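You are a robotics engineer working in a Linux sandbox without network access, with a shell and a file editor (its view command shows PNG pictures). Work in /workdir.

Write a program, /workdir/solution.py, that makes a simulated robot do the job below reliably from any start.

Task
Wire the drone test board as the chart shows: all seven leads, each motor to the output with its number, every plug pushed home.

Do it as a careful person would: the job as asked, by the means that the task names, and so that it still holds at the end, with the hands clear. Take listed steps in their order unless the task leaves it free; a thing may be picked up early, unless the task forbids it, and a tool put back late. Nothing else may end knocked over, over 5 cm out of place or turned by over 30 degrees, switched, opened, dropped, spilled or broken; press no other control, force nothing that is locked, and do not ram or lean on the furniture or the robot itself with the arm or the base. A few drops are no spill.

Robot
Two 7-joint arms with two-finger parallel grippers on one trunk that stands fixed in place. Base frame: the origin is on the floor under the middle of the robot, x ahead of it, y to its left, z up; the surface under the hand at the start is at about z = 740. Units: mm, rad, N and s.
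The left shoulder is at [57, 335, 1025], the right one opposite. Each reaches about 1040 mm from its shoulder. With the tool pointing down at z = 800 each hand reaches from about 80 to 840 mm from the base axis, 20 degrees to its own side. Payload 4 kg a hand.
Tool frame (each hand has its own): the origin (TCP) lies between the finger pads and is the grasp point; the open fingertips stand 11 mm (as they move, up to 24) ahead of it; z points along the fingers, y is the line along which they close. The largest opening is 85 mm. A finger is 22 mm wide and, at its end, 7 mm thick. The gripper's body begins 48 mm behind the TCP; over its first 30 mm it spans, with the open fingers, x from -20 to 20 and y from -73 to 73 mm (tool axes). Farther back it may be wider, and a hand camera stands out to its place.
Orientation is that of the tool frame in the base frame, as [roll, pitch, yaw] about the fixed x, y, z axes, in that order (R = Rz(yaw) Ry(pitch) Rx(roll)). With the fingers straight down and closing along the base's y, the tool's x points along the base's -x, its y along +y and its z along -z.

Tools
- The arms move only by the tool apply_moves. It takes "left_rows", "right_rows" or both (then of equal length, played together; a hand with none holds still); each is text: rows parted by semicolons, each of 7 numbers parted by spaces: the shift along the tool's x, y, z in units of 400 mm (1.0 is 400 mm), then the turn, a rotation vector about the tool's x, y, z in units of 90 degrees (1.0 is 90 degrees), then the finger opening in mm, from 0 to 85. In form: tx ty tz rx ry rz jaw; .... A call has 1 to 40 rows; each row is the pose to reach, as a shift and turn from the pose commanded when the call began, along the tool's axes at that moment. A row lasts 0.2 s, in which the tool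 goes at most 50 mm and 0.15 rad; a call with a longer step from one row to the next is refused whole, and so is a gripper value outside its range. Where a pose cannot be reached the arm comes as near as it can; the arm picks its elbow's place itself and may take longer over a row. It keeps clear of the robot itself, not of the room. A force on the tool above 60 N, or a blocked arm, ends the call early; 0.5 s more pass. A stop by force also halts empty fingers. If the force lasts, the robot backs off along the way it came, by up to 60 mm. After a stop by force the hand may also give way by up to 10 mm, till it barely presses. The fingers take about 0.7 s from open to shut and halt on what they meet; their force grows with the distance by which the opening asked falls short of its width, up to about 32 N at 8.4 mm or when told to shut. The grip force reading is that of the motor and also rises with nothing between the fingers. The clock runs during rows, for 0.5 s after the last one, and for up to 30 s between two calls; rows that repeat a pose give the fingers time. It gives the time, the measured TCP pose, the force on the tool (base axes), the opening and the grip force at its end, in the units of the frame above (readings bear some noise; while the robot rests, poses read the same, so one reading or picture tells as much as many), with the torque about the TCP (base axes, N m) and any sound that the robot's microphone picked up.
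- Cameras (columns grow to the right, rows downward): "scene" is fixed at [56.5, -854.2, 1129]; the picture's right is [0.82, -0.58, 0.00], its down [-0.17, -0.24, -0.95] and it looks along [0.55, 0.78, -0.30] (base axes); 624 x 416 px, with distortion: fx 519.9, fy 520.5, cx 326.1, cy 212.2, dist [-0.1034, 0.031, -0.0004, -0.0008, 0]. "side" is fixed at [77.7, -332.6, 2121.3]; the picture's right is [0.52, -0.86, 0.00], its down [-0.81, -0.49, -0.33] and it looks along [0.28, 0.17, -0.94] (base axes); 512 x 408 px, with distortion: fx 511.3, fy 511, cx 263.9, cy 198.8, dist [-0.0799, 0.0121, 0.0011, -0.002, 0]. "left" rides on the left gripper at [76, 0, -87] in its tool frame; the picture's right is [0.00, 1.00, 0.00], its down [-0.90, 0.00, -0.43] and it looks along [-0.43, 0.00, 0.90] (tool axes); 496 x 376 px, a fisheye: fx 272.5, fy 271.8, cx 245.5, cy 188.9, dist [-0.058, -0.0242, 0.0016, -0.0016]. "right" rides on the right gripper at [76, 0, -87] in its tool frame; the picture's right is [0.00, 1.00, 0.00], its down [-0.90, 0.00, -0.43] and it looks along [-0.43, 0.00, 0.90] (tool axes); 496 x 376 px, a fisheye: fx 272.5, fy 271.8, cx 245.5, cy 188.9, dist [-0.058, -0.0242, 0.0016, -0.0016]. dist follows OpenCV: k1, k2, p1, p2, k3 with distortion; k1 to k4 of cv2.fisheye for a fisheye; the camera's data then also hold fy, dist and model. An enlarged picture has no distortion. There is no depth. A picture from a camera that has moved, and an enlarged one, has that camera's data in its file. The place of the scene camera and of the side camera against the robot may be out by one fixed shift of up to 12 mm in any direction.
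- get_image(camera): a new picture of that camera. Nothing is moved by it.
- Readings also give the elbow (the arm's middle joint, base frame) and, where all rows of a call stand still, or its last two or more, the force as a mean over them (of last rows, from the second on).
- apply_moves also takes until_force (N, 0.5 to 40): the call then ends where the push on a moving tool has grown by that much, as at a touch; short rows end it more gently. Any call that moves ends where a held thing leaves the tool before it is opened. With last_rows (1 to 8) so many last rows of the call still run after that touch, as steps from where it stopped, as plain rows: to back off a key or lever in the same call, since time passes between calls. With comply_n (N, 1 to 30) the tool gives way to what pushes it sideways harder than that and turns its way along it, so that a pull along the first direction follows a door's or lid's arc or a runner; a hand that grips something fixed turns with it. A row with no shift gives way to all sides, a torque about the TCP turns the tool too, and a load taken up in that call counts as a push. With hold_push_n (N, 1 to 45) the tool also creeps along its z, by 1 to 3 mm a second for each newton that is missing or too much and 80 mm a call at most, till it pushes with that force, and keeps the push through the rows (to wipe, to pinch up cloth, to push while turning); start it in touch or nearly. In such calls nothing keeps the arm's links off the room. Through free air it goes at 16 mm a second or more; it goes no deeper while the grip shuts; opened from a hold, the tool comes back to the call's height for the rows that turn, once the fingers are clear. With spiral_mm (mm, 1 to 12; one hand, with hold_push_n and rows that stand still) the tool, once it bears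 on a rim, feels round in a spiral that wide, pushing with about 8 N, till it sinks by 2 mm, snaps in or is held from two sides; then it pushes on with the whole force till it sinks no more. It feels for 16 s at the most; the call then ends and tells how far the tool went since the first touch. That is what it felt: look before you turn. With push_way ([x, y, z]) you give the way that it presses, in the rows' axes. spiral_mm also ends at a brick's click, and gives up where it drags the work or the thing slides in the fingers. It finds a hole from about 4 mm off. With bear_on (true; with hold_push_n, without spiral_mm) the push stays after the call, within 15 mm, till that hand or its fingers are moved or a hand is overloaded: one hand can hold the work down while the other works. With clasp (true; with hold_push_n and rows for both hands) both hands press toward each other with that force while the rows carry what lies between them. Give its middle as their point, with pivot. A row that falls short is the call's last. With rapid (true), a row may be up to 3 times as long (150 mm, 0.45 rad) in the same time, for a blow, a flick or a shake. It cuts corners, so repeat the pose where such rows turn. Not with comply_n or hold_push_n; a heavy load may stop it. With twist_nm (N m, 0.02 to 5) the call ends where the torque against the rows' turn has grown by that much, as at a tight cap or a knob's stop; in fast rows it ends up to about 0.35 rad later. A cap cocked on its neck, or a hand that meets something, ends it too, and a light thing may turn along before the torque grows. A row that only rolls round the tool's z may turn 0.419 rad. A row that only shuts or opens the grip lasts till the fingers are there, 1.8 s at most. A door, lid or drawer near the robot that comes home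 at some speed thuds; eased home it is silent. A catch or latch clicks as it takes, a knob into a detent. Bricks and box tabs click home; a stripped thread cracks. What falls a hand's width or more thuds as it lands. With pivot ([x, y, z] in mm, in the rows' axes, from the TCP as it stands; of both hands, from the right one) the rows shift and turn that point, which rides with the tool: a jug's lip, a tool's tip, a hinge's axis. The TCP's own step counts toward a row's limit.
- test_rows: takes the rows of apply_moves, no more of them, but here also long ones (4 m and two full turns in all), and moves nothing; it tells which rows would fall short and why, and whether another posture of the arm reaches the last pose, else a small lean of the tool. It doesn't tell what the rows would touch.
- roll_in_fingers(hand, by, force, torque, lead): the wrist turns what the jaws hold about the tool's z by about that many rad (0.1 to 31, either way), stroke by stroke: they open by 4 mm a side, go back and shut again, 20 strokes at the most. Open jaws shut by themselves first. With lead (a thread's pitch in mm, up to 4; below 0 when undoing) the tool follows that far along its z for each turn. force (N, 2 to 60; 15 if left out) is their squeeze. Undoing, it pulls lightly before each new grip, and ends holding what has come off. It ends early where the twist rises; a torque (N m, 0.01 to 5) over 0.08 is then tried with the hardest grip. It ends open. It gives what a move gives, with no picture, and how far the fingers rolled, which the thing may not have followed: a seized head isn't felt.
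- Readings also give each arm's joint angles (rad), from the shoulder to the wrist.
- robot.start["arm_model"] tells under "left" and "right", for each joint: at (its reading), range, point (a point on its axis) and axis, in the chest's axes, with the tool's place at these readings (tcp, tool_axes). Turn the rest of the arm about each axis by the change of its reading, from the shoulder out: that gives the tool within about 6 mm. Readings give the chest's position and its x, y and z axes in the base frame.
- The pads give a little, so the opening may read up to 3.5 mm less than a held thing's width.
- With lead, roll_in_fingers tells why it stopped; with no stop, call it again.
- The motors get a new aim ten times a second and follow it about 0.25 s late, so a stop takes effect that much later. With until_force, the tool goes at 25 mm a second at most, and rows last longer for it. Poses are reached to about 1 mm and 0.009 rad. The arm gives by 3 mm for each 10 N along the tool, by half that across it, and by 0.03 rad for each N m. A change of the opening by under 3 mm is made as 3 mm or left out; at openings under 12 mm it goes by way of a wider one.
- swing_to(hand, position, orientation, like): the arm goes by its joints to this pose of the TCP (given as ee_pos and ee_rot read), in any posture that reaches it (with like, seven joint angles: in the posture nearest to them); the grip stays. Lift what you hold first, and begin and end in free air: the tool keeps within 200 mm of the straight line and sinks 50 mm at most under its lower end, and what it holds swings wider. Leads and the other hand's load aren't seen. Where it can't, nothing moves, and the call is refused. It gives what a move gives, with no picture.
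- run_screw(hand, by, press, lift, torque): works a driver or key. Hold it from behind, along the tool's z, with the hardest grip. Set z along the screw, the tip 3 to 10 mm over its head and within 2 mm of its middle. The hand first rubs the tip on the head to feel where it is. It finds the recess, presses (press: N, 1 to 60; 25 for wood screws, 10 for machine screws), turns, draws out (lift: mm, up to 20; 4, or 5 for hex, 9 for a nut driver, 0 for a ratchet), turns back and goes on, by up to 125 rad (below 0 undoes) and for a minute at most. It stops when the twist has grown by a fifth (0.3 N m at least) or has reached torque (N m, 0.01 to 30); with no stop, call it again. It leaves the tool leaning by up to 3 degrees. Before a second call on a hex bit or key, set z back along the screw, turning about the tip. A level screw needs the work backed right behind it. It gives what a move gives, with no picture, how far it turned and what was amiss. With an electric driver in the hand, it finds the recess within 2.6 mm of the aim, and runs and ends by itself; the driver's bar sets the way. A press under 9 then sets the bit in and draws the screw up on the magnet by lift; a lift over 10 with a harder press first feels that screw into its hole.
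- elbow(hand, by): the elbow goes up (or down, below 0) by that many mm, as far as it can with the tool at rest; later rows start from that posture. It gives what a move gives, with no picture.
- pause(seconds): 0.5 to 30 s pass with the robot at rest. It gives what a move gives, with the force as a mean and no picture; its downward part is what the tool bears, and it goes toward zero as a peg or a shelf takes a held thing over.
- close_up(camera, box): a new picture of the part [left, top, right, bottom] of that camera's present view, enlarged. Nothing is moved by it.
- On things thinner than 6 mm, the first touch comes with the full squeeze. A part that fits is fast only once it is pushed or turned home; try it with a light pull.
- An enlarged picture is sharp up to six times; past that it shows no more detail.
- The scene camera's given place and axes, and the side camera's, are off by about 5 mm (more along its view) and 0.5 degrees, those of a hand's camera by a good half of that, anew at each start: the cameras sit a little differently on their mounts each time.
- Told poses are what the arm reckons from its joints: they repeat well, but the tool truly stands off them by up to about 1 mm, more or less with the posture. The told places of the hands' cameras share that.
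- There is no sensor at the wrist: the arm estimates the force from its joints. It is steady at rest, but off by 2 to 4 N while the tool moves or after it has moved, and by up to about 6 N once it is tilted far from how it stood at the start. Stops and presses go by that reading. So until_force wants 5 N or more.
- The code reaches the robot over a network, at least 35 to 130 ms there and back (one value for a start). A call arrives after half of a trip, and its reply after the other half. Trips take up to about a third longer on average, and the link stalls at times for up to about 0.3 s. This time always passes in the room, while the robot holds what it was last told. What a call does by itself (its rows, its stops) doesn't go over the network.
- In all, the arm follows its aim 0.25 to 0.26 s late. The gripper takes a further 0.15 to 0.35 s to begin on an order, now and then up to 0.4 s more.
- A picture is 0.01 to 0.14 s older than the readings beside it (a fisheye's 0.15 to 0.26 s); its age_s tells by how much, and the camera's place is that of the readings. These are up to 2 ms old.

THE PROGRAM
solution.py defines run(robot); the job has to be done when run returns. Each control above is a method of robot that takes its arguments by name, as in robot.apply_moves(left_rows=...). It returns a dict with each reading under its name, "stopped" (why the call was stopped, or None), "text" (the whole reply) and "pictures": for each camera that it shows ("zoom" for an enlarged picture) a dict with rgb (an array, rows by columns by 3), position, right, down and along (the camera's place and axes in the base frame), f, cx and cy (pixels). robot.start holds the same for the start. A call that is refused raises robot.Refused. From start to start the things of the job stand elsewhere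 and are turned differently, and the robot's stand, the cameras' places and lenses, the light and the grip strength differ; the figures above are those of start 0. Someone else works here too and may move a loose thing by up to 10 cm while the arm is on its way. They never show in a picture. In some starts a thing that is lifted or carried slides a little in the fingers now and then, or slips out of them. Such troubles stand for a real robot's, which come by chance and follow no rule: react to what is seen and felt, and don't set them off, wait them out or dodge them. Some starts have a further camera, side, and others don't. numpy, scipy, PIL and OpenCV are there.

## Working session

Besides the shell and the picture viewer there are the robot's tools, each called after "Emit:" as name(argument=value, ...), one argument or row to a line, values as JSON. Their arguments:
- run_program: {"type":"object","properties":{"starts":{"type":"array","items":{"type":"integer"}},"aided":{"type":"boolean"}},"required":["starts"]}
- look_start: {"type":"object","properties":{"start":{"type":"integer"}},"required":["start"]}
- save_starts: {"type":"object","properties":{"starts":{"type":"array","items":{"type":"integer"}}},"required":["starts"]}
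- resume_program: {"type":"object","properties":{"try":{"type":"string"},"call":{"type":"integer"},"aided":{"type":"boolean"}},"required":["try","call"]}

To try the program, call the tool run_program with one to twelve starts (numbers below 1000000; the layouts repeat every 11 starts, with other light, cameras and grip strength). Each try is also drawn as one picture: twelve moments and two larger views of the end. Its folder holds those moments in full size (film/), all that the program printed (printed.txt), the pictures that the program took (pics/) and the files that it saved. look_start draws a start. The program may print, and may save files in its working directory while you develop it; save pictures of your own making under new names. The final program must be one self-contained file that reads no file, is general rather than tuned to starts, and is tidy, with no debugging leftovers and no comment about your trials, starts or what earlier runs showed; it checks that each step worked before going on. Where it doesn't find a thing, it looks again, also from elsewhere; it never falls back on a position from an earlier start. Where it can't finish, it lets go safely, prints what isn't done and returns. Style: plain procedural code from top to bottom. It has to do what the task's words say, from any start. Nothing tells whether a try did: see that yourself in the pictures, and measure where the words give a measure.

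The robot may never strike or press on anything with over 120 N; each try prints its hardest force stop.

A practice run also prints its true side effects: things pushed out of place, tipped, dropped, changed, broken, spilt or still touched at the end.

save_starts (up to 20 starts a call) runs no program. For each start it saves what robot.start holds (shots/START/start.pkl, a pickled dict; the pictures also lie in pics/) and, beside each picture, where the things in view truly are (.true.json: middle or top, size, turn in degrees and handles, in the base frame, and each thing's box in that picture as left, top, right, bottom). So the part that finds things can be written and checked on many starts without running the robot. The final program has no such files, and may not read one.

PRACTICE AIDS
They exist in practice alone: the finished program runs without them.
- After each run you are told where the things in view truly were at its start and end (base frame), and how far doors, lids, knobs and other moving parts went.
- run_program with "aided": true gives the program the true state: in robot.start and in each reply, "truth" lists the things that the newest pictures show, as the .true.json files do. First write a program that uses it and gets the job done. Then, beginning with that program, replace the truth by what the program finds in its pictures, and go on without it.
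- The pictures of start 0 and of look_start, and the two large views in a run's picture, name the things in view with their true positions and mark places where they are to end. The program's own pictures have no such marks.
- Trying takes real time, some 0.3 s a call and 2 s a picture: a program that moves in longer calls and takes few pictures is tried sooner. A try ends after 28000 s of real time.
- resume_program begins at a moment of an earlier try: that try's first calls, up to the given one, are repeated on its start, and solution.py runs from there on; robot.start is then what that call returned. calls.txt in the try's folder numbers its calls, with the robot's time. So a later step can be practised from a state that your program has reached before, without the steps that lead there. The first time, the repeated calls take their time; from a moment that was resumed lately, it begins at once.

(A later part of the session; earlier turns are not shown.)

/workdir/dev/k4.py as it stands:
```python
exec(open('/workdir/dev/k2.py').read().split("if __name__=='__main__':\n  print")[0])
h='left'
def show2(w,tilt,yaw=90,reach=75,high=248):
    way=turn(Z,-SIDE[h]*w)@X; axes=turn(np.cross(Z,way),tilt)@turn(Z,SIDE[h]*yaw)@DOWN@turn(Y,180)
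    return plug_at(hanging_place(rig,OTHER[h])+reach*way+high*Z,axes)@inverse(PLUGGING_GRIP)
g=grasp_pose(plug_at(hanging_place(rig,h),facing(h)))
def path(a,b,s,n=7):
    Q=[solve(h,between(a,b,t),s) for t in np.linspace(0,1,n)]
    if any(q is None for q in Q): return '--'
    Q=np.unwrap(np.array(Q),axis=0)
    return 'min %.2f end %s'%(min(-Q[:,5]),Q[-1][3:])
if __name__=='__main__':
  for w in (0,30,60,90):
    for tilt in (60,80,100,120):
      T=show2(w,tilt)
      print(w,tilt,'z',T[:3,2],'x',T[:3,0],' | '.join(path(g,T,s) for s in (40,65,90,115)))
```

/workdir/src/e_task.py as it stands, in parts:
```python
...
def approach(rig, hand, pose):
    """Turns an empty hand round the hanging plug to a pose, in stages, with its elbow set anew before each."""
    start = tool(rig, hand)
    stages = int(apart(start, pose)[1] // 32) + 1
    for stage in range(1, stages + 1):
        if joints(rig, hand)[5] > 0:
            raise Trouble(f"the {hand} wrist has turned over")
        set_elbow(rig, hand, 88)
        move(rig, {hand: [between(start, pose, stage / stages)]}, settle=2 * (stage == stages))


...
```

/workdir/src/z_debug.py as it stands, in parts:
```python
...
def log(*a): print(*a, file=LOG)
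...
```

View /workdir/v/a.png

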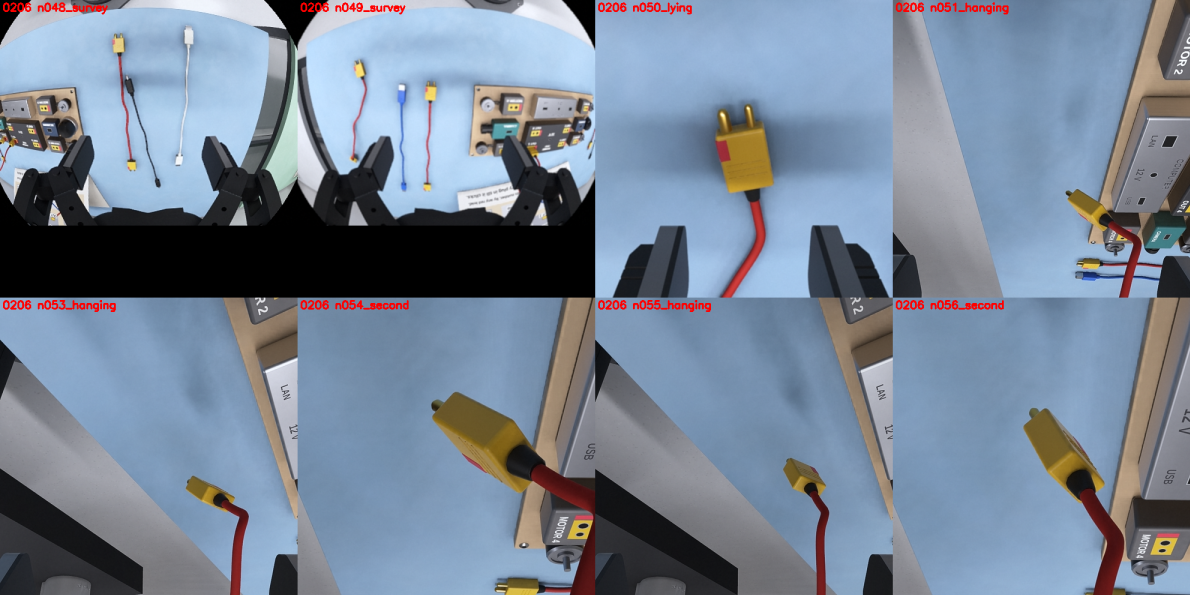

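```bash
cd /workdir; cat > dev/L.sh <<'E'
#!/bin/sh
# L.sh run_start from to
grep -v -E "hardest press|stops so far" /workdir/runs/$(echo $1 | sed 's/_/_start/')/log.txt | awk -v a=$2 -v b=$3 '{ if (match($0, /(^  c|c=)[0-9]+/)) { s=substr($0,RSTART,RLENGTH); gsub(/[^0-9]/,"",s); c=s+0 } if (c>=a && c<=b) print }' | sed -E 's/ F=\[[^]]*\]//g; s/ +/ /g; s/\[ /[/g; s/ apply / /; s/\{.hand.: //' | cut -c1-${4:-200}
E
chmod +x dev/L.sh; dev/L.sh 020_6 100 122; echo; dev/L.sh 020_6 900 912; grep -h "left the tool\|no longer" runs/020_start*/log.txt | grep -v injected | head
```

```text
 c100 t=206.7 r [652.6 -106.1 807.1] q=[1.7 -1.2 -1.4 -1.6] sw=80 w=20.8
 c101 t=209.9 r [652.7 -105.9 856.4] q=[1.7 -1.3 -1.5 -1.5] sw=80 w=20.8
 >> heard: pop
n017 t=209.9 c=102 held red at [659.6 -104.9 839.3] axis [0. -0. -1.] yaw 0 TRUE [0.6 -1.1 0.3] tilt 0/0 share=0.9 moved=[-0. 0.7 -0.6 0. 0. 0. ] grip=[-0.5 0.3 0.2 0.3 -0.3 0. ]
 c103 t=215.8 r [464.4 -44.8 1099.8] q=[1.5 -2. -1.7 0.1] sw=114 w=20.8
 c104 t=217.1 elbow 'right', 'by': 62.23616317015214} r [464.7 -45.4 1099.9] q=[1.5 -2.2 -1.5 0.2] sw=96 w=20.8
 c105 t=221.6 l [444.7 98.1 943.7] q=[1.9 -1.9 -1.5 0.1] sw=110 w=84.8 | r [502.3 53.8 1072. ] q=[2.3 -0.4 -0.9 0.5] sw=92 w=21.2
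 c106 t=228.2 pause {'seconds': 6.0} 
n018 t=228.2 c=109 hanging red at [442. 69. 830.3] axis [0.18 -0.74 -0.64] yaw 38 swing=0.0 score=0.26
 c110 t=230.9 elbow 'left', 'by': 99.69039212574593} l [444.8 98.6 943.7] q=[1.9 -2.1 -1.2 0.2] sw=89 w=84.8
 c111 t=233.1 l [416.8 115.4 918.5] q=[2.2 -1.8 -0.8 -0.6] sw=66 w=84.8
n019 t=233.1 c=112 second red at [441.5 99.2 856. ] axis [0.01 -0.37 -0.93] yaw 18 TRUE [0.3 0.7 0.9] tilt 22/22 share=0.82 band=-0.83
t=233.1 c=112 pose away=-71.68 ahead=5.58 aside=-21.21
 c113 t=240.3 l [445.1 98.1 943.7] q=[1.9 -2.1 -1.1 0.3] sw=85 w=84.8 | r [503.7 53.7 1066.1] q=[2.3 0.1 -0.7 0.1] sw=120 w=20.8
 c114 t=246.9 pause {'seconds': 6.0} 
n020 t=246.9 c=117 hanging red at [419. 58. 830.3] axis [0.63 0.44 -0.64] yaw -102 swing=0.0 score=0.43
 c118 t=250.4 l [396.6 100.2 918.5] q=[2.3 -1.9 -0.5 -0.6] sw=50 w=84.8
n021 t=250.4 c=119 second red at [426.2 94.4 865. ] axis [0.16 -0.32 -0.93] yaw -139 TRUE [0.4 -1.2 0.6] tilt 21/21 share=0.76 band=0.53
t=250.4 c=119 pose away=-48.72 ahead=5.0 aside=-20.37
 c120 t=256.9 l [425.8 98.7 934.5] q=[2.1 -2.1 -0.8 0. ] sw=70 w=84.8 | r [505.2 50.1 1075. ] q=[2.2 0.4 -0.7 -0.2] sw=120 w=20.8
 >> the right upper arm leant on something, up to 68 N
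 >> stopped in row 6 (right hand): the arm was blocked (upper arm on something outside); the commanded pose is now the measured one
t=256.9 c=120 TROUBLE stopped in row 6 (right hand): the arm was blocked (upper arm on something outside); the commanded pose is now the measured one grip={'left': None, 'right': 'good'} stuck=0
 c121 t=258.6 pause {'seconds': 1} 
 c122 t=260.0 l [418.9 130. 990.3] q=[2. -2.3 -1. 0.1] sw=75 w=84.8

n176 t=1745.8 c=900 lying white at [418.1 383.4 744.8] axis [-1. -0. 0.03] yaw 0 merits=[1.32 1.32 1.32 0.37 0.47 0.39] edge=False band=-0.0
 c901 t=1748.0 l [418.2 383.3 780.8] q=[2.1 -1.7 -1.5 -1.2] sw=85 w=29.1
 c902 t=1749.7 {'until_force': 8} l [417.8 383.7 765.1] q=[2.1 -1.7 -1.5 -1.2] sw=84 w=29.1
 c903 t=1751.1 l [417.8 383.7 765.1] q=[2.1 -1.7 -1.5 -1.2] sw=84 w=17.2
 c904 t=1754.1 l [488.4 383. 1090.8] q=[1.3 -2.3 -1.8 -0.6] sw=68 w=17.2
 c905 t=1757.6 l [450.4 390.4 1090.3] q=[1.5 -2.3 -1.8 0.9] sw=69 w=16.8
 c906 t=1761.6 l [444.4 70.4 1085.9] q=[1.3 -2.4 -1.7 0.4] sw=56 w=16.8 | r [444.3 -98.2 943.9] q=[2. -1.2 1.6 -0.8] sw=-49 w=85.2
 c907 t=1768.2 pause {'seconds': 6.0} 
n177 t=1768.2 c=910 hanging white at [447. -6. 830.3] axis [0. 0. -1.] yaw -210 swing=0.0 score=0.66
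t=1768.2 c=910 TROUBLE the right wrist has turned over grip={'left': 'flat', 'right': None} stuck=0
 c911 t=1771.2 pause {'seconds': 1} 
 c912 t=1772.7 r [444.6 -129.9 994.7] q=[1.9 -1.1 1.6 -0.8] sw=-47 w=85.2
     >> stopped in row 4 (right hand): the held thing left the tool; the commanded pose is now the measured one
t=2250.6 c=1188 TROUBLE stopped in row 4 (right hand): the held thing left the tool; the commanded pose is now the measured one grip={'left': 'good', 'right': 'good'} stuck=0
     >> stopped in row 17 (left hand): the held thing left the tool; the commanded pose is now the measured one
t=891.1 c=493 TROUBLE stopped in row 17 (left hand): the held thing left the tool; the commanded pose is now the measured one grip={'left': 'good', 'right': 'good'} stuck=0
     >> stopped in row 10 (left hand): the held thing left the tool; the commanded pose is now the measured one
t=969.6 c=528 TROUBLE stopped in row 10 (left hand): the held thing left the tool; the commanded pose is now the measured one grip={'left': 'good', 'right': 'good'} stuck=0
     >> stopped in row 17 (right hand): the held thing left the tool; the commanded pose is now the measured one
t=2527.6 c=1313 TROUBLE stopped in row 17 (right hand): the held thing left the tool; the commanded pose is now the measured one grip={'left': 'good', 'right': 'good'} stuck=0
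```

```bash
cd /workdir; for s in 8 9 10; do echo == $s; grep -E "TROUBLE|FAULT|seated|real " runs/020_start$s/log.txt | sed -E "s/grip=\{'left': /L/; s/, 'right': / R/; s/TROUBLE //; s/the hanging plug//; s/t=[0-9.]+ //" | grep -v injected | cut -c1-130; done
```

```text
== 8
FAULT in pick_up red {'left': None R'flat'}
c=105 seated OUT 1 
c=119 seated MOTOR 1 
FAULT in let_hang red {'left': 'good' R'flat'}
c=206 seated OUT 3 
c=220 seated MOTOR 3 
c=280 seated hub 12 V 
c=292 seated computer 12 V 
c=365 seated OUT 4 
FAULT in plug_second red {'left': None R'good'}
c=397 's pose is not to be made out LNone R'good'} stuck=0
c=411 stopped in row 11 (right hand): the arm was blocked (upper arm on something outside); the commanded pose is now the measured
c=416 the right hand ended 27 mm and 24 degrees short of its goal LNone R'good'} stuck=2
c=493 stopped in row 17 (left hand): the held thing left the tool; the commanded pose is now the measured one L'good' R'good'} stu
c=528 stopped in row 10 (left hand): the held thing left the tool; the commanded pose is now the measured one L'good' R'good'} stu
c=548 stopped in row 7 (right hand): the arm was blocked (upper arm on something outside); the commanded pose is now the measured 
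c=569 stopped in row 4 (right hand): the arm was blocked (upper arm on something outside); the commanded pose is now the measured 
c=574 the right hand ended 27 mm and 23 degrees short of its goal LNone R'good'} stuck=2
c=629 's pose is not to be made out LNone R'flat'} stuck=0
c=641  is not to be made out LNone R'flat'} stuck=1
c=701 the left hand ended 18 mm and 11 degrees short of its goal LNone R'flat'} stuck=2
c=703 the left hand ended 76 mm and 0 degrees short of its goal LNone R'flat'} stuck=3
c=763  is not to be made out LNone R'flat'} stuck=0
c=792  faces the wrong way LNone R'flat'} stuck=3
c=823  faces the wrong way LNone R'flat'} stuck=3
c=883  faces the wrong way LNone R'flat'} stuck=3
FAULT in pick_up red {'left': None R'flat'}
c=966  faces the wrong way LNone R'flat'} stuck=3
c=991 the fingers had no room beside the plug LNone RNone} stuck=0
c=1011 the fingers had no room beside the plug LNone RNone} stuck=1
c=1031 the fingers had no room beside the plug LNone RNone} stuck=2
c=1051 the fingers had no room beside the plug LNone RNone} stuck=3
c=1075 the fingers had no room beside the plug LNone RNone} stuck=4
c=1103 the fingers had no room beside the plug LNone RNone} stuck=5
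c=1135 the fingers had no room beside the plug LNone RNone} stuck=6
c=1227 seated OUT 2 
c=1240 seated MOTOR 2 
FAULT in plug_first white {'left': 'good' R'good'}
c=1313 stopped in row 17 (right hand): the held thing left the tool; the commanded pose is now the measured one L'good' R'good'} s
c=1349 seated USB 
c=1361 seated CAMERA 
FAULT in take_hanging blue {'left': None R'flat'}
c=1410 no blue lead is to be seen LNone RNone} stuck=3
c=1439 no blue lead is to be seen LNone RNone} stuck=7
c=1495 's pose is not to be made out LNone R'flat'} stuck=0
c=1507  is not to be made out LNone R'flat'} stuck=1
c=1522 's pose is not to be made out LNone R'flat'} stuck=2
c=1559 's pose is not to be made out LNone R'flat'} stuck=0
c=1571  is not to be made out LNone R'flat'} stuck=1
c=1582 's pose is not to be made out LNone R'flat'} stuck=2
c=1639 's pose is not to be made out LNone R'flat'} stuck=0
c=1651  is not to be made out LNone R'flat'} stuck=1
c=1662  faces the wrong way LNone R'flat'} stuck=5
c=1715 's pose is not to be made out LNone R'flat'} stuck=0
c=1727  is not to be made out LNone R'flat'} stuck=1
c=1739  is not to be made out LNone R'flat'} stuck=2
c=1797  is not to be made out LNone R'flat'} stuck=0
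c=1809  is not to be made out LNone R'flat'} stuck=1
c=1844 no blue lead is to be seen LNone RNone} stuck=3
c=1873 no blue lead is to be seen LNone RNone} stuck=7
real 4328 s
== 9
c=86 seated OUT 1 
c=100 seated MOTOR 1 
c=166 seated OUT 3 
FAULT in plug_second red {'left': 'good' RNone}
c=192  faces the wrong way L'good' RNone} stuck=3
c=271 seated OUT 3 
c=285 seated MOTOR 3 
FAULT in bring_round black {'left': 'flat' RNone}
c=371 seated hub 12 V 
c=384 the left hand ended 39 mm and 0 degrees short of its goal LNone RNone} stuck=0
c=408 the right wrist has turned over L'flat' RNone} stuck=0
c=463  is not to be made out LNone R'good'} stuck=0
c=509 seated OUT 4 
c=522 seated MOTOR 4 
FAULT in take_hanging red {'left': 'flat' RNone}
c=590 no red lead is to be seen LNone RNone} stuck=3
c=627 no red lead is to be seen LNone RNone} stuck=7
FAULT in take_hanging white {'left': 'flat' RNone}
c=722 seated USB 
c=736 seated CAMERA 
FAULT in let_hang blue {'left': 'good' R'flat'}
c=803 seated LAN 
c=817 seated SCANNER 
c=849 no red lead is to be seen LNone RNone} stuck=3
c=886 no red lead is to be seen LNone RNone} stuck=7
real 1746 s
== 10
FAULT in take_hanging red {'left': 'flat' RNone}
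c=107 seated OUT 1 
c=121 seated MOTOR 1 
c=192 seated OUT 3 
FAULT in plug_second red {'left': 'good' RNone}
c=218  faces the wrong way L'good' RNone} stuck=3
c=296 seated OUT 3 
c=310 seated MOTOR 3 
FAULT in plug_first black {'left': 'good' R'good'}
c=393 seated hub 12 V 
c=406 seated computer 12 V 
c=498 seated OUT 4 
FAULT in plug_second red {'left': None R'good'}
c=530 's pose is not to be made out LNone R'good'} stuck=0
c=544 stopped in row 11 (right hand): the arm was blocked (upper arm on something outside); the commanded pose is now the measured
c=549 the right hand ended 27 mm and 24 degrees short of its goal LNone R'good'} stuck=2
c=628 seated OUT 4 
c=642 seated MOTOR 4 
c=656 stopped in row 5 (left hand): the arm was blocked; the commanded pose is now the measured one LNone RNone} stuck=0
c=658 stopped in row 4 (left hand): the arm was blocked; the commanded pose is now the measured one LNone RNone} stuck=1
c=700  is not to be made out LNone R'flat'} stuck=0
c=841 seated OUT 2 
FAULT in plug_second red {'left': 'good' RNone}
c=866 's pose is not to be made out L'good' RNone} stuck=0
c=878  is not to be made out L'good' RNone} stuck=1
c=889 's pose is not to be made out L'good' RNone} stuck=2
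c=920  is not to be made out L'flat' RNone} stuck=0
c=932  is not to be made out L'flat' RNone} stuck=1
c=944  is not to be made out L'flat' RNone} stuck=2
c=976 the left hand ended 34 mm and 1 degrees short of its goal L'flat' RNone} stuck=0
c=979 the left hand ended 30 mm and 0 degrees short of its goal L'flat' RNone} stuck=0
c=982 the left hand ended 24 mm and 1 degrees short of its goal L'flat' RNone} stuck=1
c=985 the left hand ended 17 mm and 0 degrees short of its goal L'flat' RNone} stuck=2
c=1063 seated USB 
c=1075 seated CAMERA 
FAULT in bring_round blue {'left': None R'flat'}
c=1188 stopped in row 4 (right hand): the held thing left the tool; the commanded pose is now the measured one L'good' R'good'} st
c=1211 a plug has slid in the fingers L'poor' R'good'} stuck=0
c=1244 the right hand ended 9 mm and 2 degrees short of its goal LNone R'good'} stuck=0
c=1258 stopped in row 9 (right hand): the arm was blocked (upper arm on something outside); the commanded pose is now the measured
c=1273 stopped in row 10 (right hand): the arm was blocked (upper arm on something outside); the commanded pose is now the measure
c=1278 the right hand ended 27 mm and 23 degrees short of its goal LNone R'good'} stuck=3
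c=1349 the left hand ended 12 mm and 5 degrees short of its goal LNone R'flat'} stuck=0
c=1351 the left hand ended 100 mm and 1 degrees short of its goal LNone R'flat'} stuck=1
c=1353 the left hand ended 91 mm and 0 degrees short of its goal LNone R'flat'} stuck=2
c=1355 the left hand ended 72 mm and 1 degrees short of its goal LNone R'flat'} stuck=3
c=1479  does not come to hang straight LNone R'flat'} stuck=0
c=1613  does not come to hang straight L'good' RNone} stuck=0
c=1720  does not come to hang straight L'good' RNone} stuck=1
c=1761 the left hand ended 31 mm and 0 degrees short of its goal LNone RNone} stuck=0
c=1764 the left hand ended 193 mm and 0 degrees short of its goal LNone RNone} stuck=1
c=1766 the left hand ended 166 mm and 0 degrees short of its goal LNone RNone} stuck=2
c=1768 the left hand ended 135 mm and 1 degrees short of its goal LNone RNone} stuck=3
c=1770 the left hand ended 75 mm and 1 degrees short of its goal LNone RNone} stuck=4
c=1806 the left hand ended 31 mm and 1 degrees short of its goal LNone RNone} stuck=5
c=1809 the left hand ended 194 mm and 0 degrees short of its goal LNone RNone} stuck=6
c=1811 the left hand ended 173 mm and 0 degrees short of its goal LNone RNone} stuck=7
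c=1985  does not come to hang straight LNone R'good'} stuck=0
c=2086  does not come to hang straight LNone R'good'} stuck=1
c=2208  does not come to hang straight LNone R'good'} stuck=2
c=2333  does not come to hang straight LNone R'flat'} stuck=0
c=2426  does not come to hang straight LNone R'flat'} stuck=1
c=2535  does not come to hang straight LNone R'flat'} stuck=2
c=2541 the right hand ended 244 mm and 0 degrees short of its goal LNone R'flat'} stuck=3
c=2544 the right hand ended 94 mm and 1 degrees short of its goal LNone R'flat'} stuck=4
c=2547 the right hand ended 79 mm and 1 degrees short of its goal LNone R'flat'} stuck=5
c=2550 the right hand ended 72 mm and 0 degrees short of its goal LNone R'flat'} stuck=6
c=2553 the right hand ended 66 mm and 1 degrees short of its goal LNone R'flat'} stuck=7
real 6017 s
```

```bash
cd /workdir; for a in "020_start8 493" "020_start8 528" "020_start8 1313" "020_start10 1188"; do set -- $a; echo == $a; grep -v -E "hardest press|stops so far" runs/$1/log.txt | grep -B4 -A4 "^  c$2 " | sed -E 's/ +/ /g; s/\[ /[/g' | cut -c1-260; done; grep -h -B3 -A1 "left the tool" runs/01[68]_start*/log.txt | grep -E "^  c|>> stopped" | sed -E 's/ +/ /g; s/\[ /[/g' | cut -c1-240
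```

```text
== 020_start8 493
n100 t=883.7 c=489 closer red at [422.4 -34.6 834.9] axis [-0.07 0.04 -1. ] yaw -245 TRUE [2.9 -0.5 0.7] tilt 4/4 share=0.88
 c490 t=885.5 apply r [427. -41.7 850.1] q=[1.7 -2. -1.3 0.7] sw=97 F=[-0.6, -0.2, -3.2] w=60.3
 c491 t=887.1 apply r [426.5 -42. 850. ] q=[1.7 -2. -1.3 0.7] sw=97 F=[0.4, -0.7, -3.2] w=20.9
n101 t=887.1 c=492 held red at [420.5 -33.6 834. ] axis [-0.08 0.03 -1. ] yaw -245 TRUE [4.6 -1.8 -0.3] tilt 5/5 share=0.73 moved=[0.1 0.7 1.6 -0.6 0.1 -0. ] grip=[-0.3 0.7 1.4 -0.6 0.2 -0. ]
 c493 t=891.1 apply l [464. 94.6 952.7] q=[2. -1.9 -1.2 -0.2] sw=89 F=[-1.4, -0.4, -1.1] w=0.0 | r [464.1 -94.4 952.2] q=[2. -1.9 -1. -0.2] sw=81 F=[0.1, -0.3, -1.0] w=20.9
 >> stopped in row 17 (left hand): the held thing left the tool; the commanded pose is now the measured one
t=891.1 c=493 TROUBLE stopped in row 17 (left hand): the held thing left the tool; the commanded pose is now the measured one grip={'left': 'good', 'right': 'good'} stuck=0
 c494 t=892.7 pause {'seconds': 1} 
 c495 t=894.0 apply l [463.8 94.5 952.9] q=[2. -1.9 -1.2 -0.2] sw=89 F=[-1.3, -0.5, -1.3] w=34.9
== 020_start8 528
n108 t=963.0 c=524 closer red at [417.2 87.2 850.6] axis [-0.22 -0.12 -0.97] yaw -119 TRUE [-1. 4.3 1.3] tilt 14/14 share=0.62
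 c525 t=964.9 apply l [424.3 94.9 864. ] q=[1.6 -2.2 -1.4 0.9] sw=100 F=[0.6, -0.8, -0.4] w=60.1
 c526 t=966.7 apply l [424.4 95. 864.1] q=[1.6 -2.2 -1.4 0.9] sw=100 F=[0.1, -0.4, -0.6] w=21.1
n109 t=966.7 c=527 held red at [417.5 86.9 848.9] axis [-0.23 -0.11 -0.97] yaw -119 TRUE [-0.8 0.1 0.1] tilt 15/15 share=0.9 moved=[-0. 0.3 1.8 0.3 -0. 0.1] grip=[-0.3 0.3 1.1 0.3 -0.2 0.1]
 c528 t=969.6 apply l [449. 95.1 915.6] q=[1.8 -2.1 -1.2 0.5] sw=92 F=[-0.6, 0.0, -2.1] w=0.0 | r [474.2 -47.9 980.1] q=[2.2 -1.4 -0.8 -0.1] sw=87 F=[-0.7, 0.8, -1.8] w=20.9
 >> stopped in row 10 (left hand): the held thing left the tool; the commanded pose is now the measured one
t=969.6 c=528 TROUBLE stopped in row 10 (left hand): the held thing left the tool; the commanded pose is now the measured one grip={'left': 'good', 'right': 'good'} stuck=0
 c529 t=971.2 pause {'seconds': 1} 
 c530 t=972.5 apply l [448.8 95.1 915.5] q=[1.8 -2.1 -1.2 0.5] sw=92 F=[-0.6, 0.1, -2.2] w=34.9
== 020_start8 1313
n266 t=2520.2 c=1309 closer white at [475.9 -54. 825.3] axis [-0.21 0.14 -0.97] yaw -250 share=0.91
 c1310 t=2522.1 apply r [481.4 -63. 838.9] q=[1.5 -2.2 -1.3 0.8] sw=101 F=[-0.7, -1.2, -3.5] w=60.3
 c1311 t=2523.5 apply r [481.6 -63.1 839. ] q=[1.5 -2.2 -1.3 0.8] sw=101 F=[-0.6, -1.1, -3.6] w=16.8
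n267 t=2523.5 c=1312 held white at [474.2 -52.5 825. ] axis [-0.21 0.14 -0.97] yaw -250 share=0.76 moved=[0.1 0.6 1.3 -0.3 0.1 0. ] grip=[-0.3 0.6 0.9 -0.3 0.1 0. ]
 c1313 t=2527.6 apply l [463.7 93.3 951.1] q=[2. -1.9 -1.1 -0.2] sw=87 F=[-1.3, -0.4, -0.9] w=17.2 | r [463.8 -93.1 951.8] q=[2. -2. -1. -0.1] sw=77 F=[-0.9, -0.7, -1.9] w=0.0
 >> stopped in row 17 (right hand): the held thing left the tool; the commanded pose is now the measured one
t=2527.6 c=1313 TROUBLE stopped in row 17 (right hand): the held thing left the tool; the commanded pose is now the measured one grip={'left': 'good', 'right': 'good'} stuck=0
 c1314 t=2529.1 pause {'seconds': 1} 
 c1315 t=2530.3 apply r [463.9 -93.1 951.7] q=[2. -2. -1. -0.1] sw=78 F=[-0.7, -0.9, -2.1] w=34.9
== 020_start10 1188
n232 t=2242.9 c=1184 held blue at [411.9 41.6 837.9] axis [-0.17 -0.04 -0.99] yaw -109 share=0.51 moved=[-0. 0.1 -0.4 0. -0. -0. ] grip=[-0.7 0.1 -0.9 0. 0.1 -0. ]
 c1185 t=2249.0 apply l [503.5 87.6 980.7] q=[1.9 -1.8 -1.2 -1.7] sw=44 F=[-0.2, 4.5, 0.6] w=15.2 | r [503.2 -88.1 980.4] q=[1.9 -1.7 -1.5 -1.8] sw=64 F=[1.2, 0.2, -1.3] w=15.2
n233 t=2249.0 c=1186 held blue at [510.9 87.6 965.9] axis [-0. -0. -1.] yaw 0 share=0.56 moved=[-0.1 -0.2 0.3 0.5 -0. -0. ] grip=[-0.8 -0.1 -0.5 0.5 0.1 -0. ]
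n234 t=2249.0 c=1187 held blue at [510.7 -88.5 963.8] axis [0. 0. -1.] yaw 0 share=0.94 moved=[-0. -0.2 1.4 0.5 -0. -0. ] grip=[-0.8 -0.8 0.2 0.2 0.1 -0. ]
 c1188 t=2250.6 apply l [518.9 160.2 959.6] q=[2. -1.8 -1.1 -1.6] sw=44 F=[-0.6, 2.9, 1.0] w=15.2 | r [542.3 -9. 956.7] q=[1.7 -1.6 -1.5 -1.7] sw=65 F=[0.4, 1.0, -0.2] w=0.0
 >> stopped in row 4 (right hand): the held thing left the tool; the commanded pose is now the measured one
t=2250.6 c=1188 TROUBLE stopped in row 4 (right hand): the held thing left the tool; the commanded pose is now the measured one grip={'left': 'good', 'right': 'good'} stuck=0
 c1189 t=2252.1 pause {'seconds': 1} 
 c1190 t=2253.5 apply r [542.4 -9.3 956.7] q=[1.7 -1.6 -1.5 -1.7] sw=65 F=[0.9, 1.2, -0.6] w=35.0
 c60 t=123.2 apply r [438.3 -46.4 849.6] q=[1.7 -2.3 -1.1 0.9] F=[-0.7, -0.7, 2.2] w=20.7
 c62 t=126.1 apply l [471.8 32.3 994.2] q=[2.1 -1.6 -0.8 0.5] F=[-0.6, -1.3, -0.2] w=20.7 | r [451.9 -76.2 905.4] q=[1.8 -2.3 -1. 0.7] F=[-1.7, 0.7, -1.0] w=0.0
 >> stopped in row 12 (right hand): the held thing left the tool; the commanded pose is now the measured one
 c217 t=376.3 apply l [580.5 112.4 968.9] q=[1.8 -1.8 -1.1 -1.5] sw=45 F=[-1.2, -0.1, -0.7] w=12.9 | r [599.3 -59. 970.1] q=[1.6 -1.8 -1.2 -1.5] sw=47 F=[0.4, 1.4, -1.8] w=0.0
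 >> stopped in row 4 (right hand): the held thing left the tool; the commanded pose is now the measured one
 c218 t=377.9 pause {'seconds': 1} 
 c490 t=889.5 apply {'until_force': 8} r [509. -267.8 773.1] q=[1.8 -1.8 -1.4 -1.5] sw=79 F=[-0.3, 0.8, 0.7] w=32.0
 >> stopped in row 5 (right hand): the force on the tool changed by as much as was asked; the commanded pose now lies on the row's line, as far along as the tool got
 c491 t=891.3 apply r [509.2 -268. 774.4] q=[1.8 -1.8 -1.4 -1.5] sw=79 F=[0.3, 1.6, 0.2] w=0.0
 >> stopped in row 1 (right hand): the held thing left the tool; the commanded pose is now the measured one
 c492 t=892.4 apply r [509.2 -268.1 774.4] q=[1.8 -1.8 -1.4 -1.5] sw=79 F=[2.1, 0.5, -0.9] w=32.8
 c143 t=265.1 apply r [431. -44.9 852.2] q=[1.7 -2.1 -1.3 0.8] sw=96 F=[1.5, -0.3, -1.1] w=20.8
 c145 t=271.7 apply l [503.5 88.1 980.7] q=[1.9 -1.8 -1.2 -1.7] sw=45 F=[0.7, -1.7, -1.5] w=0.0 | r [503.7 -87.9 979.8] q=[1.9 -1.9 -1.1 -1.7] sw=38 F=[-0.7, 0.4, 0.2] w=21.2
 >> stopped in row 28 (left hand): the held thing left the tool; the commanded pose is now the measured one
 c146 t=273.3 pause {'seconds': 1} 
```

```bash
cd /workdir; for a in "020_8 493 575" "020_8 1313 1335" "020_10 1188 1280" "020_6 950 975" "020_7 1771 1795" "020_10 345 380"; do echo == $a; dev/L.sh $a 170 | grep -E "pose away|TROUBLE|second|FAULT" | sed -E 's/ TRUE \[[^]]*\]//; s/t=[0-9.]+ //' | cut -c1-140; done
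```

```text
== 020_8 493 575
c=493 TROUBLE stopped in row 17 (left hand): the held thing left the tool; the commanded pose is now the measured one grip={'left': 'good', 
 c494 pause {'seconds': 1} 
 c500 pause {'seconds': 6.0} 
n103 c=505 second red at [439.6 88.9 841.1] axis [-0.25 0.01 -0.97] yaw -154 tilt 15/15 share=0.86 band=0.76
c=505 pose away=-64.06 ahead=12.77 aside=7.3
 c507 pause {'seconds': 6.0} 
n105 c=512 second red at [423.5 91. 848.6] axis [-0.25 -0.07 -0.97] yaw -133 tilt 15/15 share=0.9 band=0.79
c=512 pose away=-43.0 ahead=12.34 aside=7.93
 c514 pause {'seconds': 6.0} 
n107 c=519 second red at [417.3 87.1 851.1] axis [-0.22 -0.12 -0.97] yaw -119 tilt 14/14 share=0.89 band=1.15
c=519 pose away=-28.86 ahead=11.88 aside=7.82
c=528 TROUBLE stopped in row 10 (left hand): the held thing left the tool; the commanded pose is now the measured one grip={'left': 'good', 
 c529 pause {'seconds': 1} 
 c535 pause {'seconds': 6.0} 
n111 c=540 second red at [459.9 75. 831.4] axis [-0.25 0. -0.97] yaw -150 tilt 14/14 share=0.9 band=0.44
c=540 pose away=-60.29 ahead=12.14 aside=7.25
 c542 pause {'seconds': 6.0} 
n113 c=547 second red at [449.4 89.8 840.5] axis [-0.24 -0.02 -0.97] yaw -145 tilt 14/14 share=0.87 band=0.19
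c=547 pose away=-54.84 ahead=11.85 aside=7.15
c=548 TROUBLE stopped in row 7 (right hand): the arm was blocked (upper arm on something outside); the commanded pose is now the measured on
 c549 pause {'seconds': 1} 
 c556 pause {'seconds': 6.0} 
n115 c=561 second red at [461.2 75. 833. ] axis [-0.23 -0.02 -0.97] yaw -150 tilt 13/13 share=0.82 band=1.07
c=561 pose away=-60.01 ahead=12.03 aside=5.88
 c563 pause {'seconds': 6.0} 
n117 c=568 second red at [449.3 90.3 840. ] axis [-0.24 -0.03 -0.97] yaw -145 tilt 14/14 share=0.88 band=1.25
c=568 pose away=-55.01 ahead=11.99 aside=6.79
c=569 TROUBLE stopped in row 4 (right hand): the arm was blocked (upper arm on something outside); the commanded pose is now the measured on
 c570 pause {'seconds': 1} 
c=574 TROUBLE the right hand ended 27 mm and 23 degrees short of its goal grip={'left': None, 'right': 'good'} stuck=2
 c575 pause {'seconds': 1} 
== 020_8 1313 1335
c=1313 TROUBLE stopped in row 17 (right hand): the held thing left the tool; the commanded pose is now the measured one grip={'left': 'good'
 c1314 pause {'seconds': 1} 
 c1320 pause {'seconds': 6.0} 
n269 c=1325 second white at [477.5 -53.4 825.9] axis [-0.19 0.18 -0.97] yaw -257 share=0.86 band=-0.02
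c=1325 pose away=-13.09 ahead=12.51 aside=-8.24
== 020_10 1188 1280
c=1188 TROUBLE stopped in row 4 (right hand): the held thing left the tool; the commanded pose is now the measured one grip={'left': 'good',
 c1189 pause {'seconds': 1} 
 c1197 pause {'seconds': 6.0} 
n236 c=1203 second blue at [469.7 -62.7 827. ] axis [-0.09 0.17 -0.98] yaw 73 share=0.91 band=0.1
c=1203 pose away=16.79 ahead=7.88 aside=-8.13
c=1211 TROUBLE a plug has slid in the fingers grip={'left': 'poor', 'right': 'good'} stuck=0
 c1212 pause {'seconds': 1} 
 c1218 pause {'seconds': 6.0} 
n241 c=1223 second blue at [431.7 54.1 843. ] axis [-0.6 0.39 -0.7 ] yaw -2 share=0.83 band=0.12
c=1223 pose away=88.07 ahead=-32.74 aside=-27.87
 c1237 pause {'seconds': 6.0} 
n243 c=1243 second blue at [436.5 52.1 831.8] axis [-0.43 0.2 -0.88] yaw -167 share=0.91 band=-0.05
c=1243 pose away=-77.44 ahead=20.98 aside=18.5
c=1244 TROUBLE the right hand ended 9 mm and 2 degrees short of its goal grip={'left': None, 'right': 'good'} stuck=0
 c1245 pause {'seconds': 1} 
 c1252 pause {'seconds': 6.0} 
n245 c=1257 second blue at [462.5 59.6 831.6] axis [-0.42 0.21 -0.88] yaw -168 share=0.88 band=-0.12
c=1257 pose away=-77.51 ahead=20.25 aside=18.5
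c=1258 TROUBLE stopped in row 9 (right hand): the arm was blocked (upper arm on something outside); the commanded pose is now the measured o
 c1259 pause {'seconds': 1} 
 c1266 pause {'seconds': 6.0} 
n247 c=1272 second blue at [463.8 61.6 832.4] axis [-0.41 0.21 -0.89] yaw 12 share=0.88 band=0.14
c=1272 pose away=-78.12 ahead=19.56 aside=18.2
c=1273 TROUBLE stopped in row 10 (right hand): the arm was blocked (upper arm on something outside); the commanded pose is now the measured 
 c1274 pause {'seconds': 1} 
c=1278 TROUBLE the right hand ended 27 mm and 23 degrees short of its goal grip={'left': None, 'right': 'good'} stuck=3
 c1279 pause {'seconds': 1} 
== 020_6 950 975
c=950 TROUBLE injected: the held thing left the tool grip={'left': 'good', 'right': 'good'} stuck=0
 c951 pause {'seconds': 1} 
 c957 pause {'seconds': 6.0} 
n187 c=963 second white at [525.1 129.5 746.7] axis [0.07 0.98 -0.18] yaw 65 share=0.33 band=0.0
c=963 TROUBLE the hanging plug's pose is not to be made out grip={'left': 'good', 'right': None} stuck=0
 c964 pause {'seconds': 1} 
 c968 pause {'seconds': 6.0} 
n189 c=973 second white at [528.7 8. 832. ] axis [-0.01 0.98 -0.21] yaw -196 share=0.39 band=0.0
c=973 TROUBLE the hanging plug's pose is not to be made out grip={'left': 'good', 'right': None} stuck=1
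 c974 pause {'seconds': 1} 
c=975 TROUBLE the right hand ended 30 mm and 5 degrees short of its goal grip={'left': 'good', 'right': None} stuck=2
== 020_7 1771 1795
c=1771 TROUBLE injected: the held thing left the tool grip={'left': 'good', 'right': 'good'} stuck=0
 c1772 pause {'seconds': 1} 
 c1780 pause {'seconds': 6.0} 
n295 c=1785 second blue at [476.7 42.4 824.1] axis [-0.14 -0.17 -0.98] yaw -98 share=0.9 band=-0.16
c=1785 pose away=-7.69 ahead=10.82 aside=6.76
== 020_10 345 380
n068 c=346 second black at [456.1 43. 823.3] axis [-0.04 -0.07 -1. ] yaw -121 tilt 5/5 share=0.87 band=-0.01
c=346 pose away=-31.17 ahead=4.5 aside=-0.01
FAULT in plug_first black {'left': 'good', 'right': 'good'}
c=357 TROUBLE injected: the held thing left the tool grip={'left': 'good', 'right': 'good'} stuck=0
 c358 pause {'seconds': 1} 
 c364 pause {'seconds': 6.0} 
n072 c=369 second black at [483.7 56.2 818.7] axis [-0.09 -0.08 -0.99] yaw -132 tilt 7/7 share=0.85 band=-0.03
c=369 pose away=-41.53 ahead=6.94 aside=1.04
```

```bash
cd /workdir; cat dev/kin.py; echo ----; cat dev/k10.py; echo ---; cat dev/r4.py; echo ---; cat dev/tl.py | head -30; ls dev
```

```text
import numpy as np,pickle
from scipy.spatial.transform import Rotation as Rot
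d=pickle.load(open('/workdir/shots/0/start.pkl','rb')); AM=d['arm_model']; CH=np.array(d['chest position'])
def rot(ax,a):
    K=np.array([[0,-ax[2],ax[1]],[ax[2],0,-ax[0]],[-ax[1],ax[0],0]]); return np.eye(3)+np.sin(a)*K+(1-np.cos(a))*K@K
def Rx(a): return rot([1,0,0],a)
def Ry(a): return rot([0,1,0],a)
def Rz(a): return rot([0,0,1],a)
def fk(h,q):
    m=AM[h]; R=np.eye(3); t=np.zeros(3); P=[];A=[]
    for i in range(7):
        ax=np.array(m['axis'][i]); ax/=np.linalg.norm(ax); p=np.array(m['point'][i])
        P.append(R@p+t+CH); A.append(R@ax)
        r=rot(ax,q[i]-m['at'][i]); t=t+R@(p-r@p); R=R@r
    return R@np.array(m['tcp'])+t+CH, R@np.array(m['tool_axes']).T, np.array(P), np.array(A)
def elbow_for(h,p,R,sw):
    s=np.array([60,335 if h=='left' else -335,1025.]); w=p-309.5*R[:,2]; L=np.linalg.norm(w-s); n=(w-s)/L
    a=(420.8**2-314.3**2+L*L)/(2*L)
    if abs(a)>420.8: return None
    up=np.array([0,0,1.])-n*n[2]; up/=np.linalg.norm(up); out=np.cross(up,n)*(1 if h=='left' else -1)
    return s+a*n+np.sqrt(420.8**2-a*a)*(up*np.cos(sw)+out*np.sin(sw))
def ik(h,p,R,sw,q0=None):
    p=np.array(p,float); e=elbow_for(h,p,R,sw)
    if e is None: return None
    q=np.array(AM[h]['at'] if q0 is None else q0,float)
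    for it in range(200):
        p1,R1,P,A=fk(h,q)
        J=np.vstack([np.cross(A,p1-P).T,300*A.T,0.05*np.c_[np.cross(A[:3],P[3]-P[:3]).T,np.zeros((3,4))]])
        err=np.r_[p-p1,300*Rot.from_matrix(R@R1.T).as_rotvec(),0.05*(e-P[3])]
        dq=np.linalg.solve(J.T@J+20*np.eye(7),J.T@err); dq*=min(1,0.3/np.abs(dq).max()); q+=dq
        if np.abs(dq).max()<1e-4: break
    if q[5]<0: q[4]+=np.pi;q[5]*=-1;q[6]+=np.pi
    return (q+np.pi)%(2*np.pi)-np.pi
def flip(q):
    q=q.copy(); q[4]+=np.pi;q[5]*=-1;q[6]+=np.pi; return (q+np.pi)%(2*np.pi)-np.pi
D=np.diag([-1.,1,-1]); rad=np.radians
if __name__=='__main__':
    np.set_printoptions(precision=2,suppress=True,linewidth=150)
    phi=rad(32)
    def show(name,h,p,R):
        print(name,h,p,' | '.join('%d: %s'%(s,(lambda q:'--' if q is None else np.array2string(flip(q)[3:]))(ik(h,p,R,rad(s)))) for s in (30,55,80)))
    for h,sg in (('left',1),('right',-1)):
        for y in (260,0,-350):
            show('taker',h,[480,y,830],Rz(-sg*rad(90))@D@Ry(-phi))
            for psi in (60,90):
                show('holdG%d'%psi,h,[550,y,1070],Ry(-rad(psi))@Rz(-sg*rad(90))@D@Ry(-phi))
            show('holdR',h,[480,y+sg*70,1085],Rz(-sg*rad(90))@D)
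        for p in ([645,-107,810],[540,-52,810],[645,75,810],[540,250,810]) if h=='left' else ([645,-180,810],[540,-180,810],[645,0,810],[540,-350,810]):
            show('ins',h,p,D@Ry(-phi))
        for p in ([420,sg*200,765],[420,sg*420,765],[780,sg*300,765]):
            show('pick',h,p,D)
----
exec(open('/workdir/dev/k4.py').read().split("if __name__=='__main__':\n  for w")[0])
for w,yaw in ((28,25),(28,50),(28,140),(28,160),(28,175)):
    T=show2(w,85,yaw,78,240)
    P=T@PLUGGING_GRIP
    # hanging plug: bend the cable down about the horizontal axis
    way=unit(P[:3,2]*[1,1,0]); R=turn(np.cross(Z,way),95+0)@P[:3,:3]; R=turn(np.cross(P[:3,2],Z),85)@P[:3,:3]
    print(w,yaw,'toolz',T[:3,2],'hang heading %.0f'%heading(R[:,1]),R[:,2],' | '.join(path(g,T,s) for s in (65,95,120)))
---

def run(robot):
    rig = start_up(robot)
    rig.board = nudge(np.array([604.5,-49.8,776.1,0,0,-0.2])); rig.table = 740.1
    rig.mount = {"left": nudge(np.array([0.6,-1.2,-5.6,0.2,-0.1,0.1])), "right": nudge(np.array([0.3,-0.9,-1.6,-0.2,0,0]))}
    rig.seated = {"OUT 1", "MOTOR 1", "OUT 3", "MOTOR 3"}
    if opening(rig, "left") < 20: rig.grip["left"] = "good"; rig.held["left"] = PLUGGING_GRIP; rig.jaw["left"] = 0
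    elif opening(rig, "right") < 20: rig.grip["right"] = "flat"; rig.jaw["right"] = 0
    wire_lead(rig, CHART[2])
---
import pickle,glob,json,sys,time
TABLE=740.0
exec(open('/workdir/src/a_geom.py').read()); exec(open('/workdir/src/b_plug.py').read())
np.set_printoptions(precision=2,suppress=True,linewidth=160)
def load(f): return as_view(pickle.load(open(f,'rb')),np.eye(4))
def draw(view,kind,pose,im=None,col=(255,0,255)):
    im=view['rgb'].astype(np.uint8).copy() if im is None else im
    P,T=plug_outline(view,kind,pose)
    for q in project(view,carry(pose,P)): cv2.circle(im,tuple(np.round(q*8).astype(int).tolist()),7,col,-1,cv2.LINE_AA,3)
    return im
def sheet(ims,cols,name='/workdir/v/a.png',scale=1):
    h=max(i.shape[0] for i in ims); w=max(i.shape[1] for i in ims); rows=-(-len(ims)//cols); o=np.zeros((rows*h,cols*w,3),np.uint8)
    for k,i in enumerate(ims): o[k//cols*h:k//cols*h+i.shape[0],k%cols*w:k%cols*w+i.shape[1]]=i
    cv2.imwrite(name,cv2.resize(o,None,fx=scale,fy=scale,interpolation=cv2.INTER_AREA)[:,:,::-1])
def mid(p): return carry(p,[0,0,-14])
L.sh
base.py
base2.py
boardcal.py
bundle.pkl
bundle.py
bundle2.py
col.py
dims.py
dims2.py
exp7.py
fault.py
k10.py
k2.py
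k3.py
k4.py
k5.py
k6.py
k7.py
k8.py
k9.py
kin.py
like.py
mont.py
notes.py
r4.py
raw.py
src_016
src_018
survey.py
t1.py
t10.py
t2.py
t3.py
t4.py
t5.py
t6.py
t7.py
t8.py
t9.py
tl.py
tri.py
x1.py
x2.py
x3.py
```

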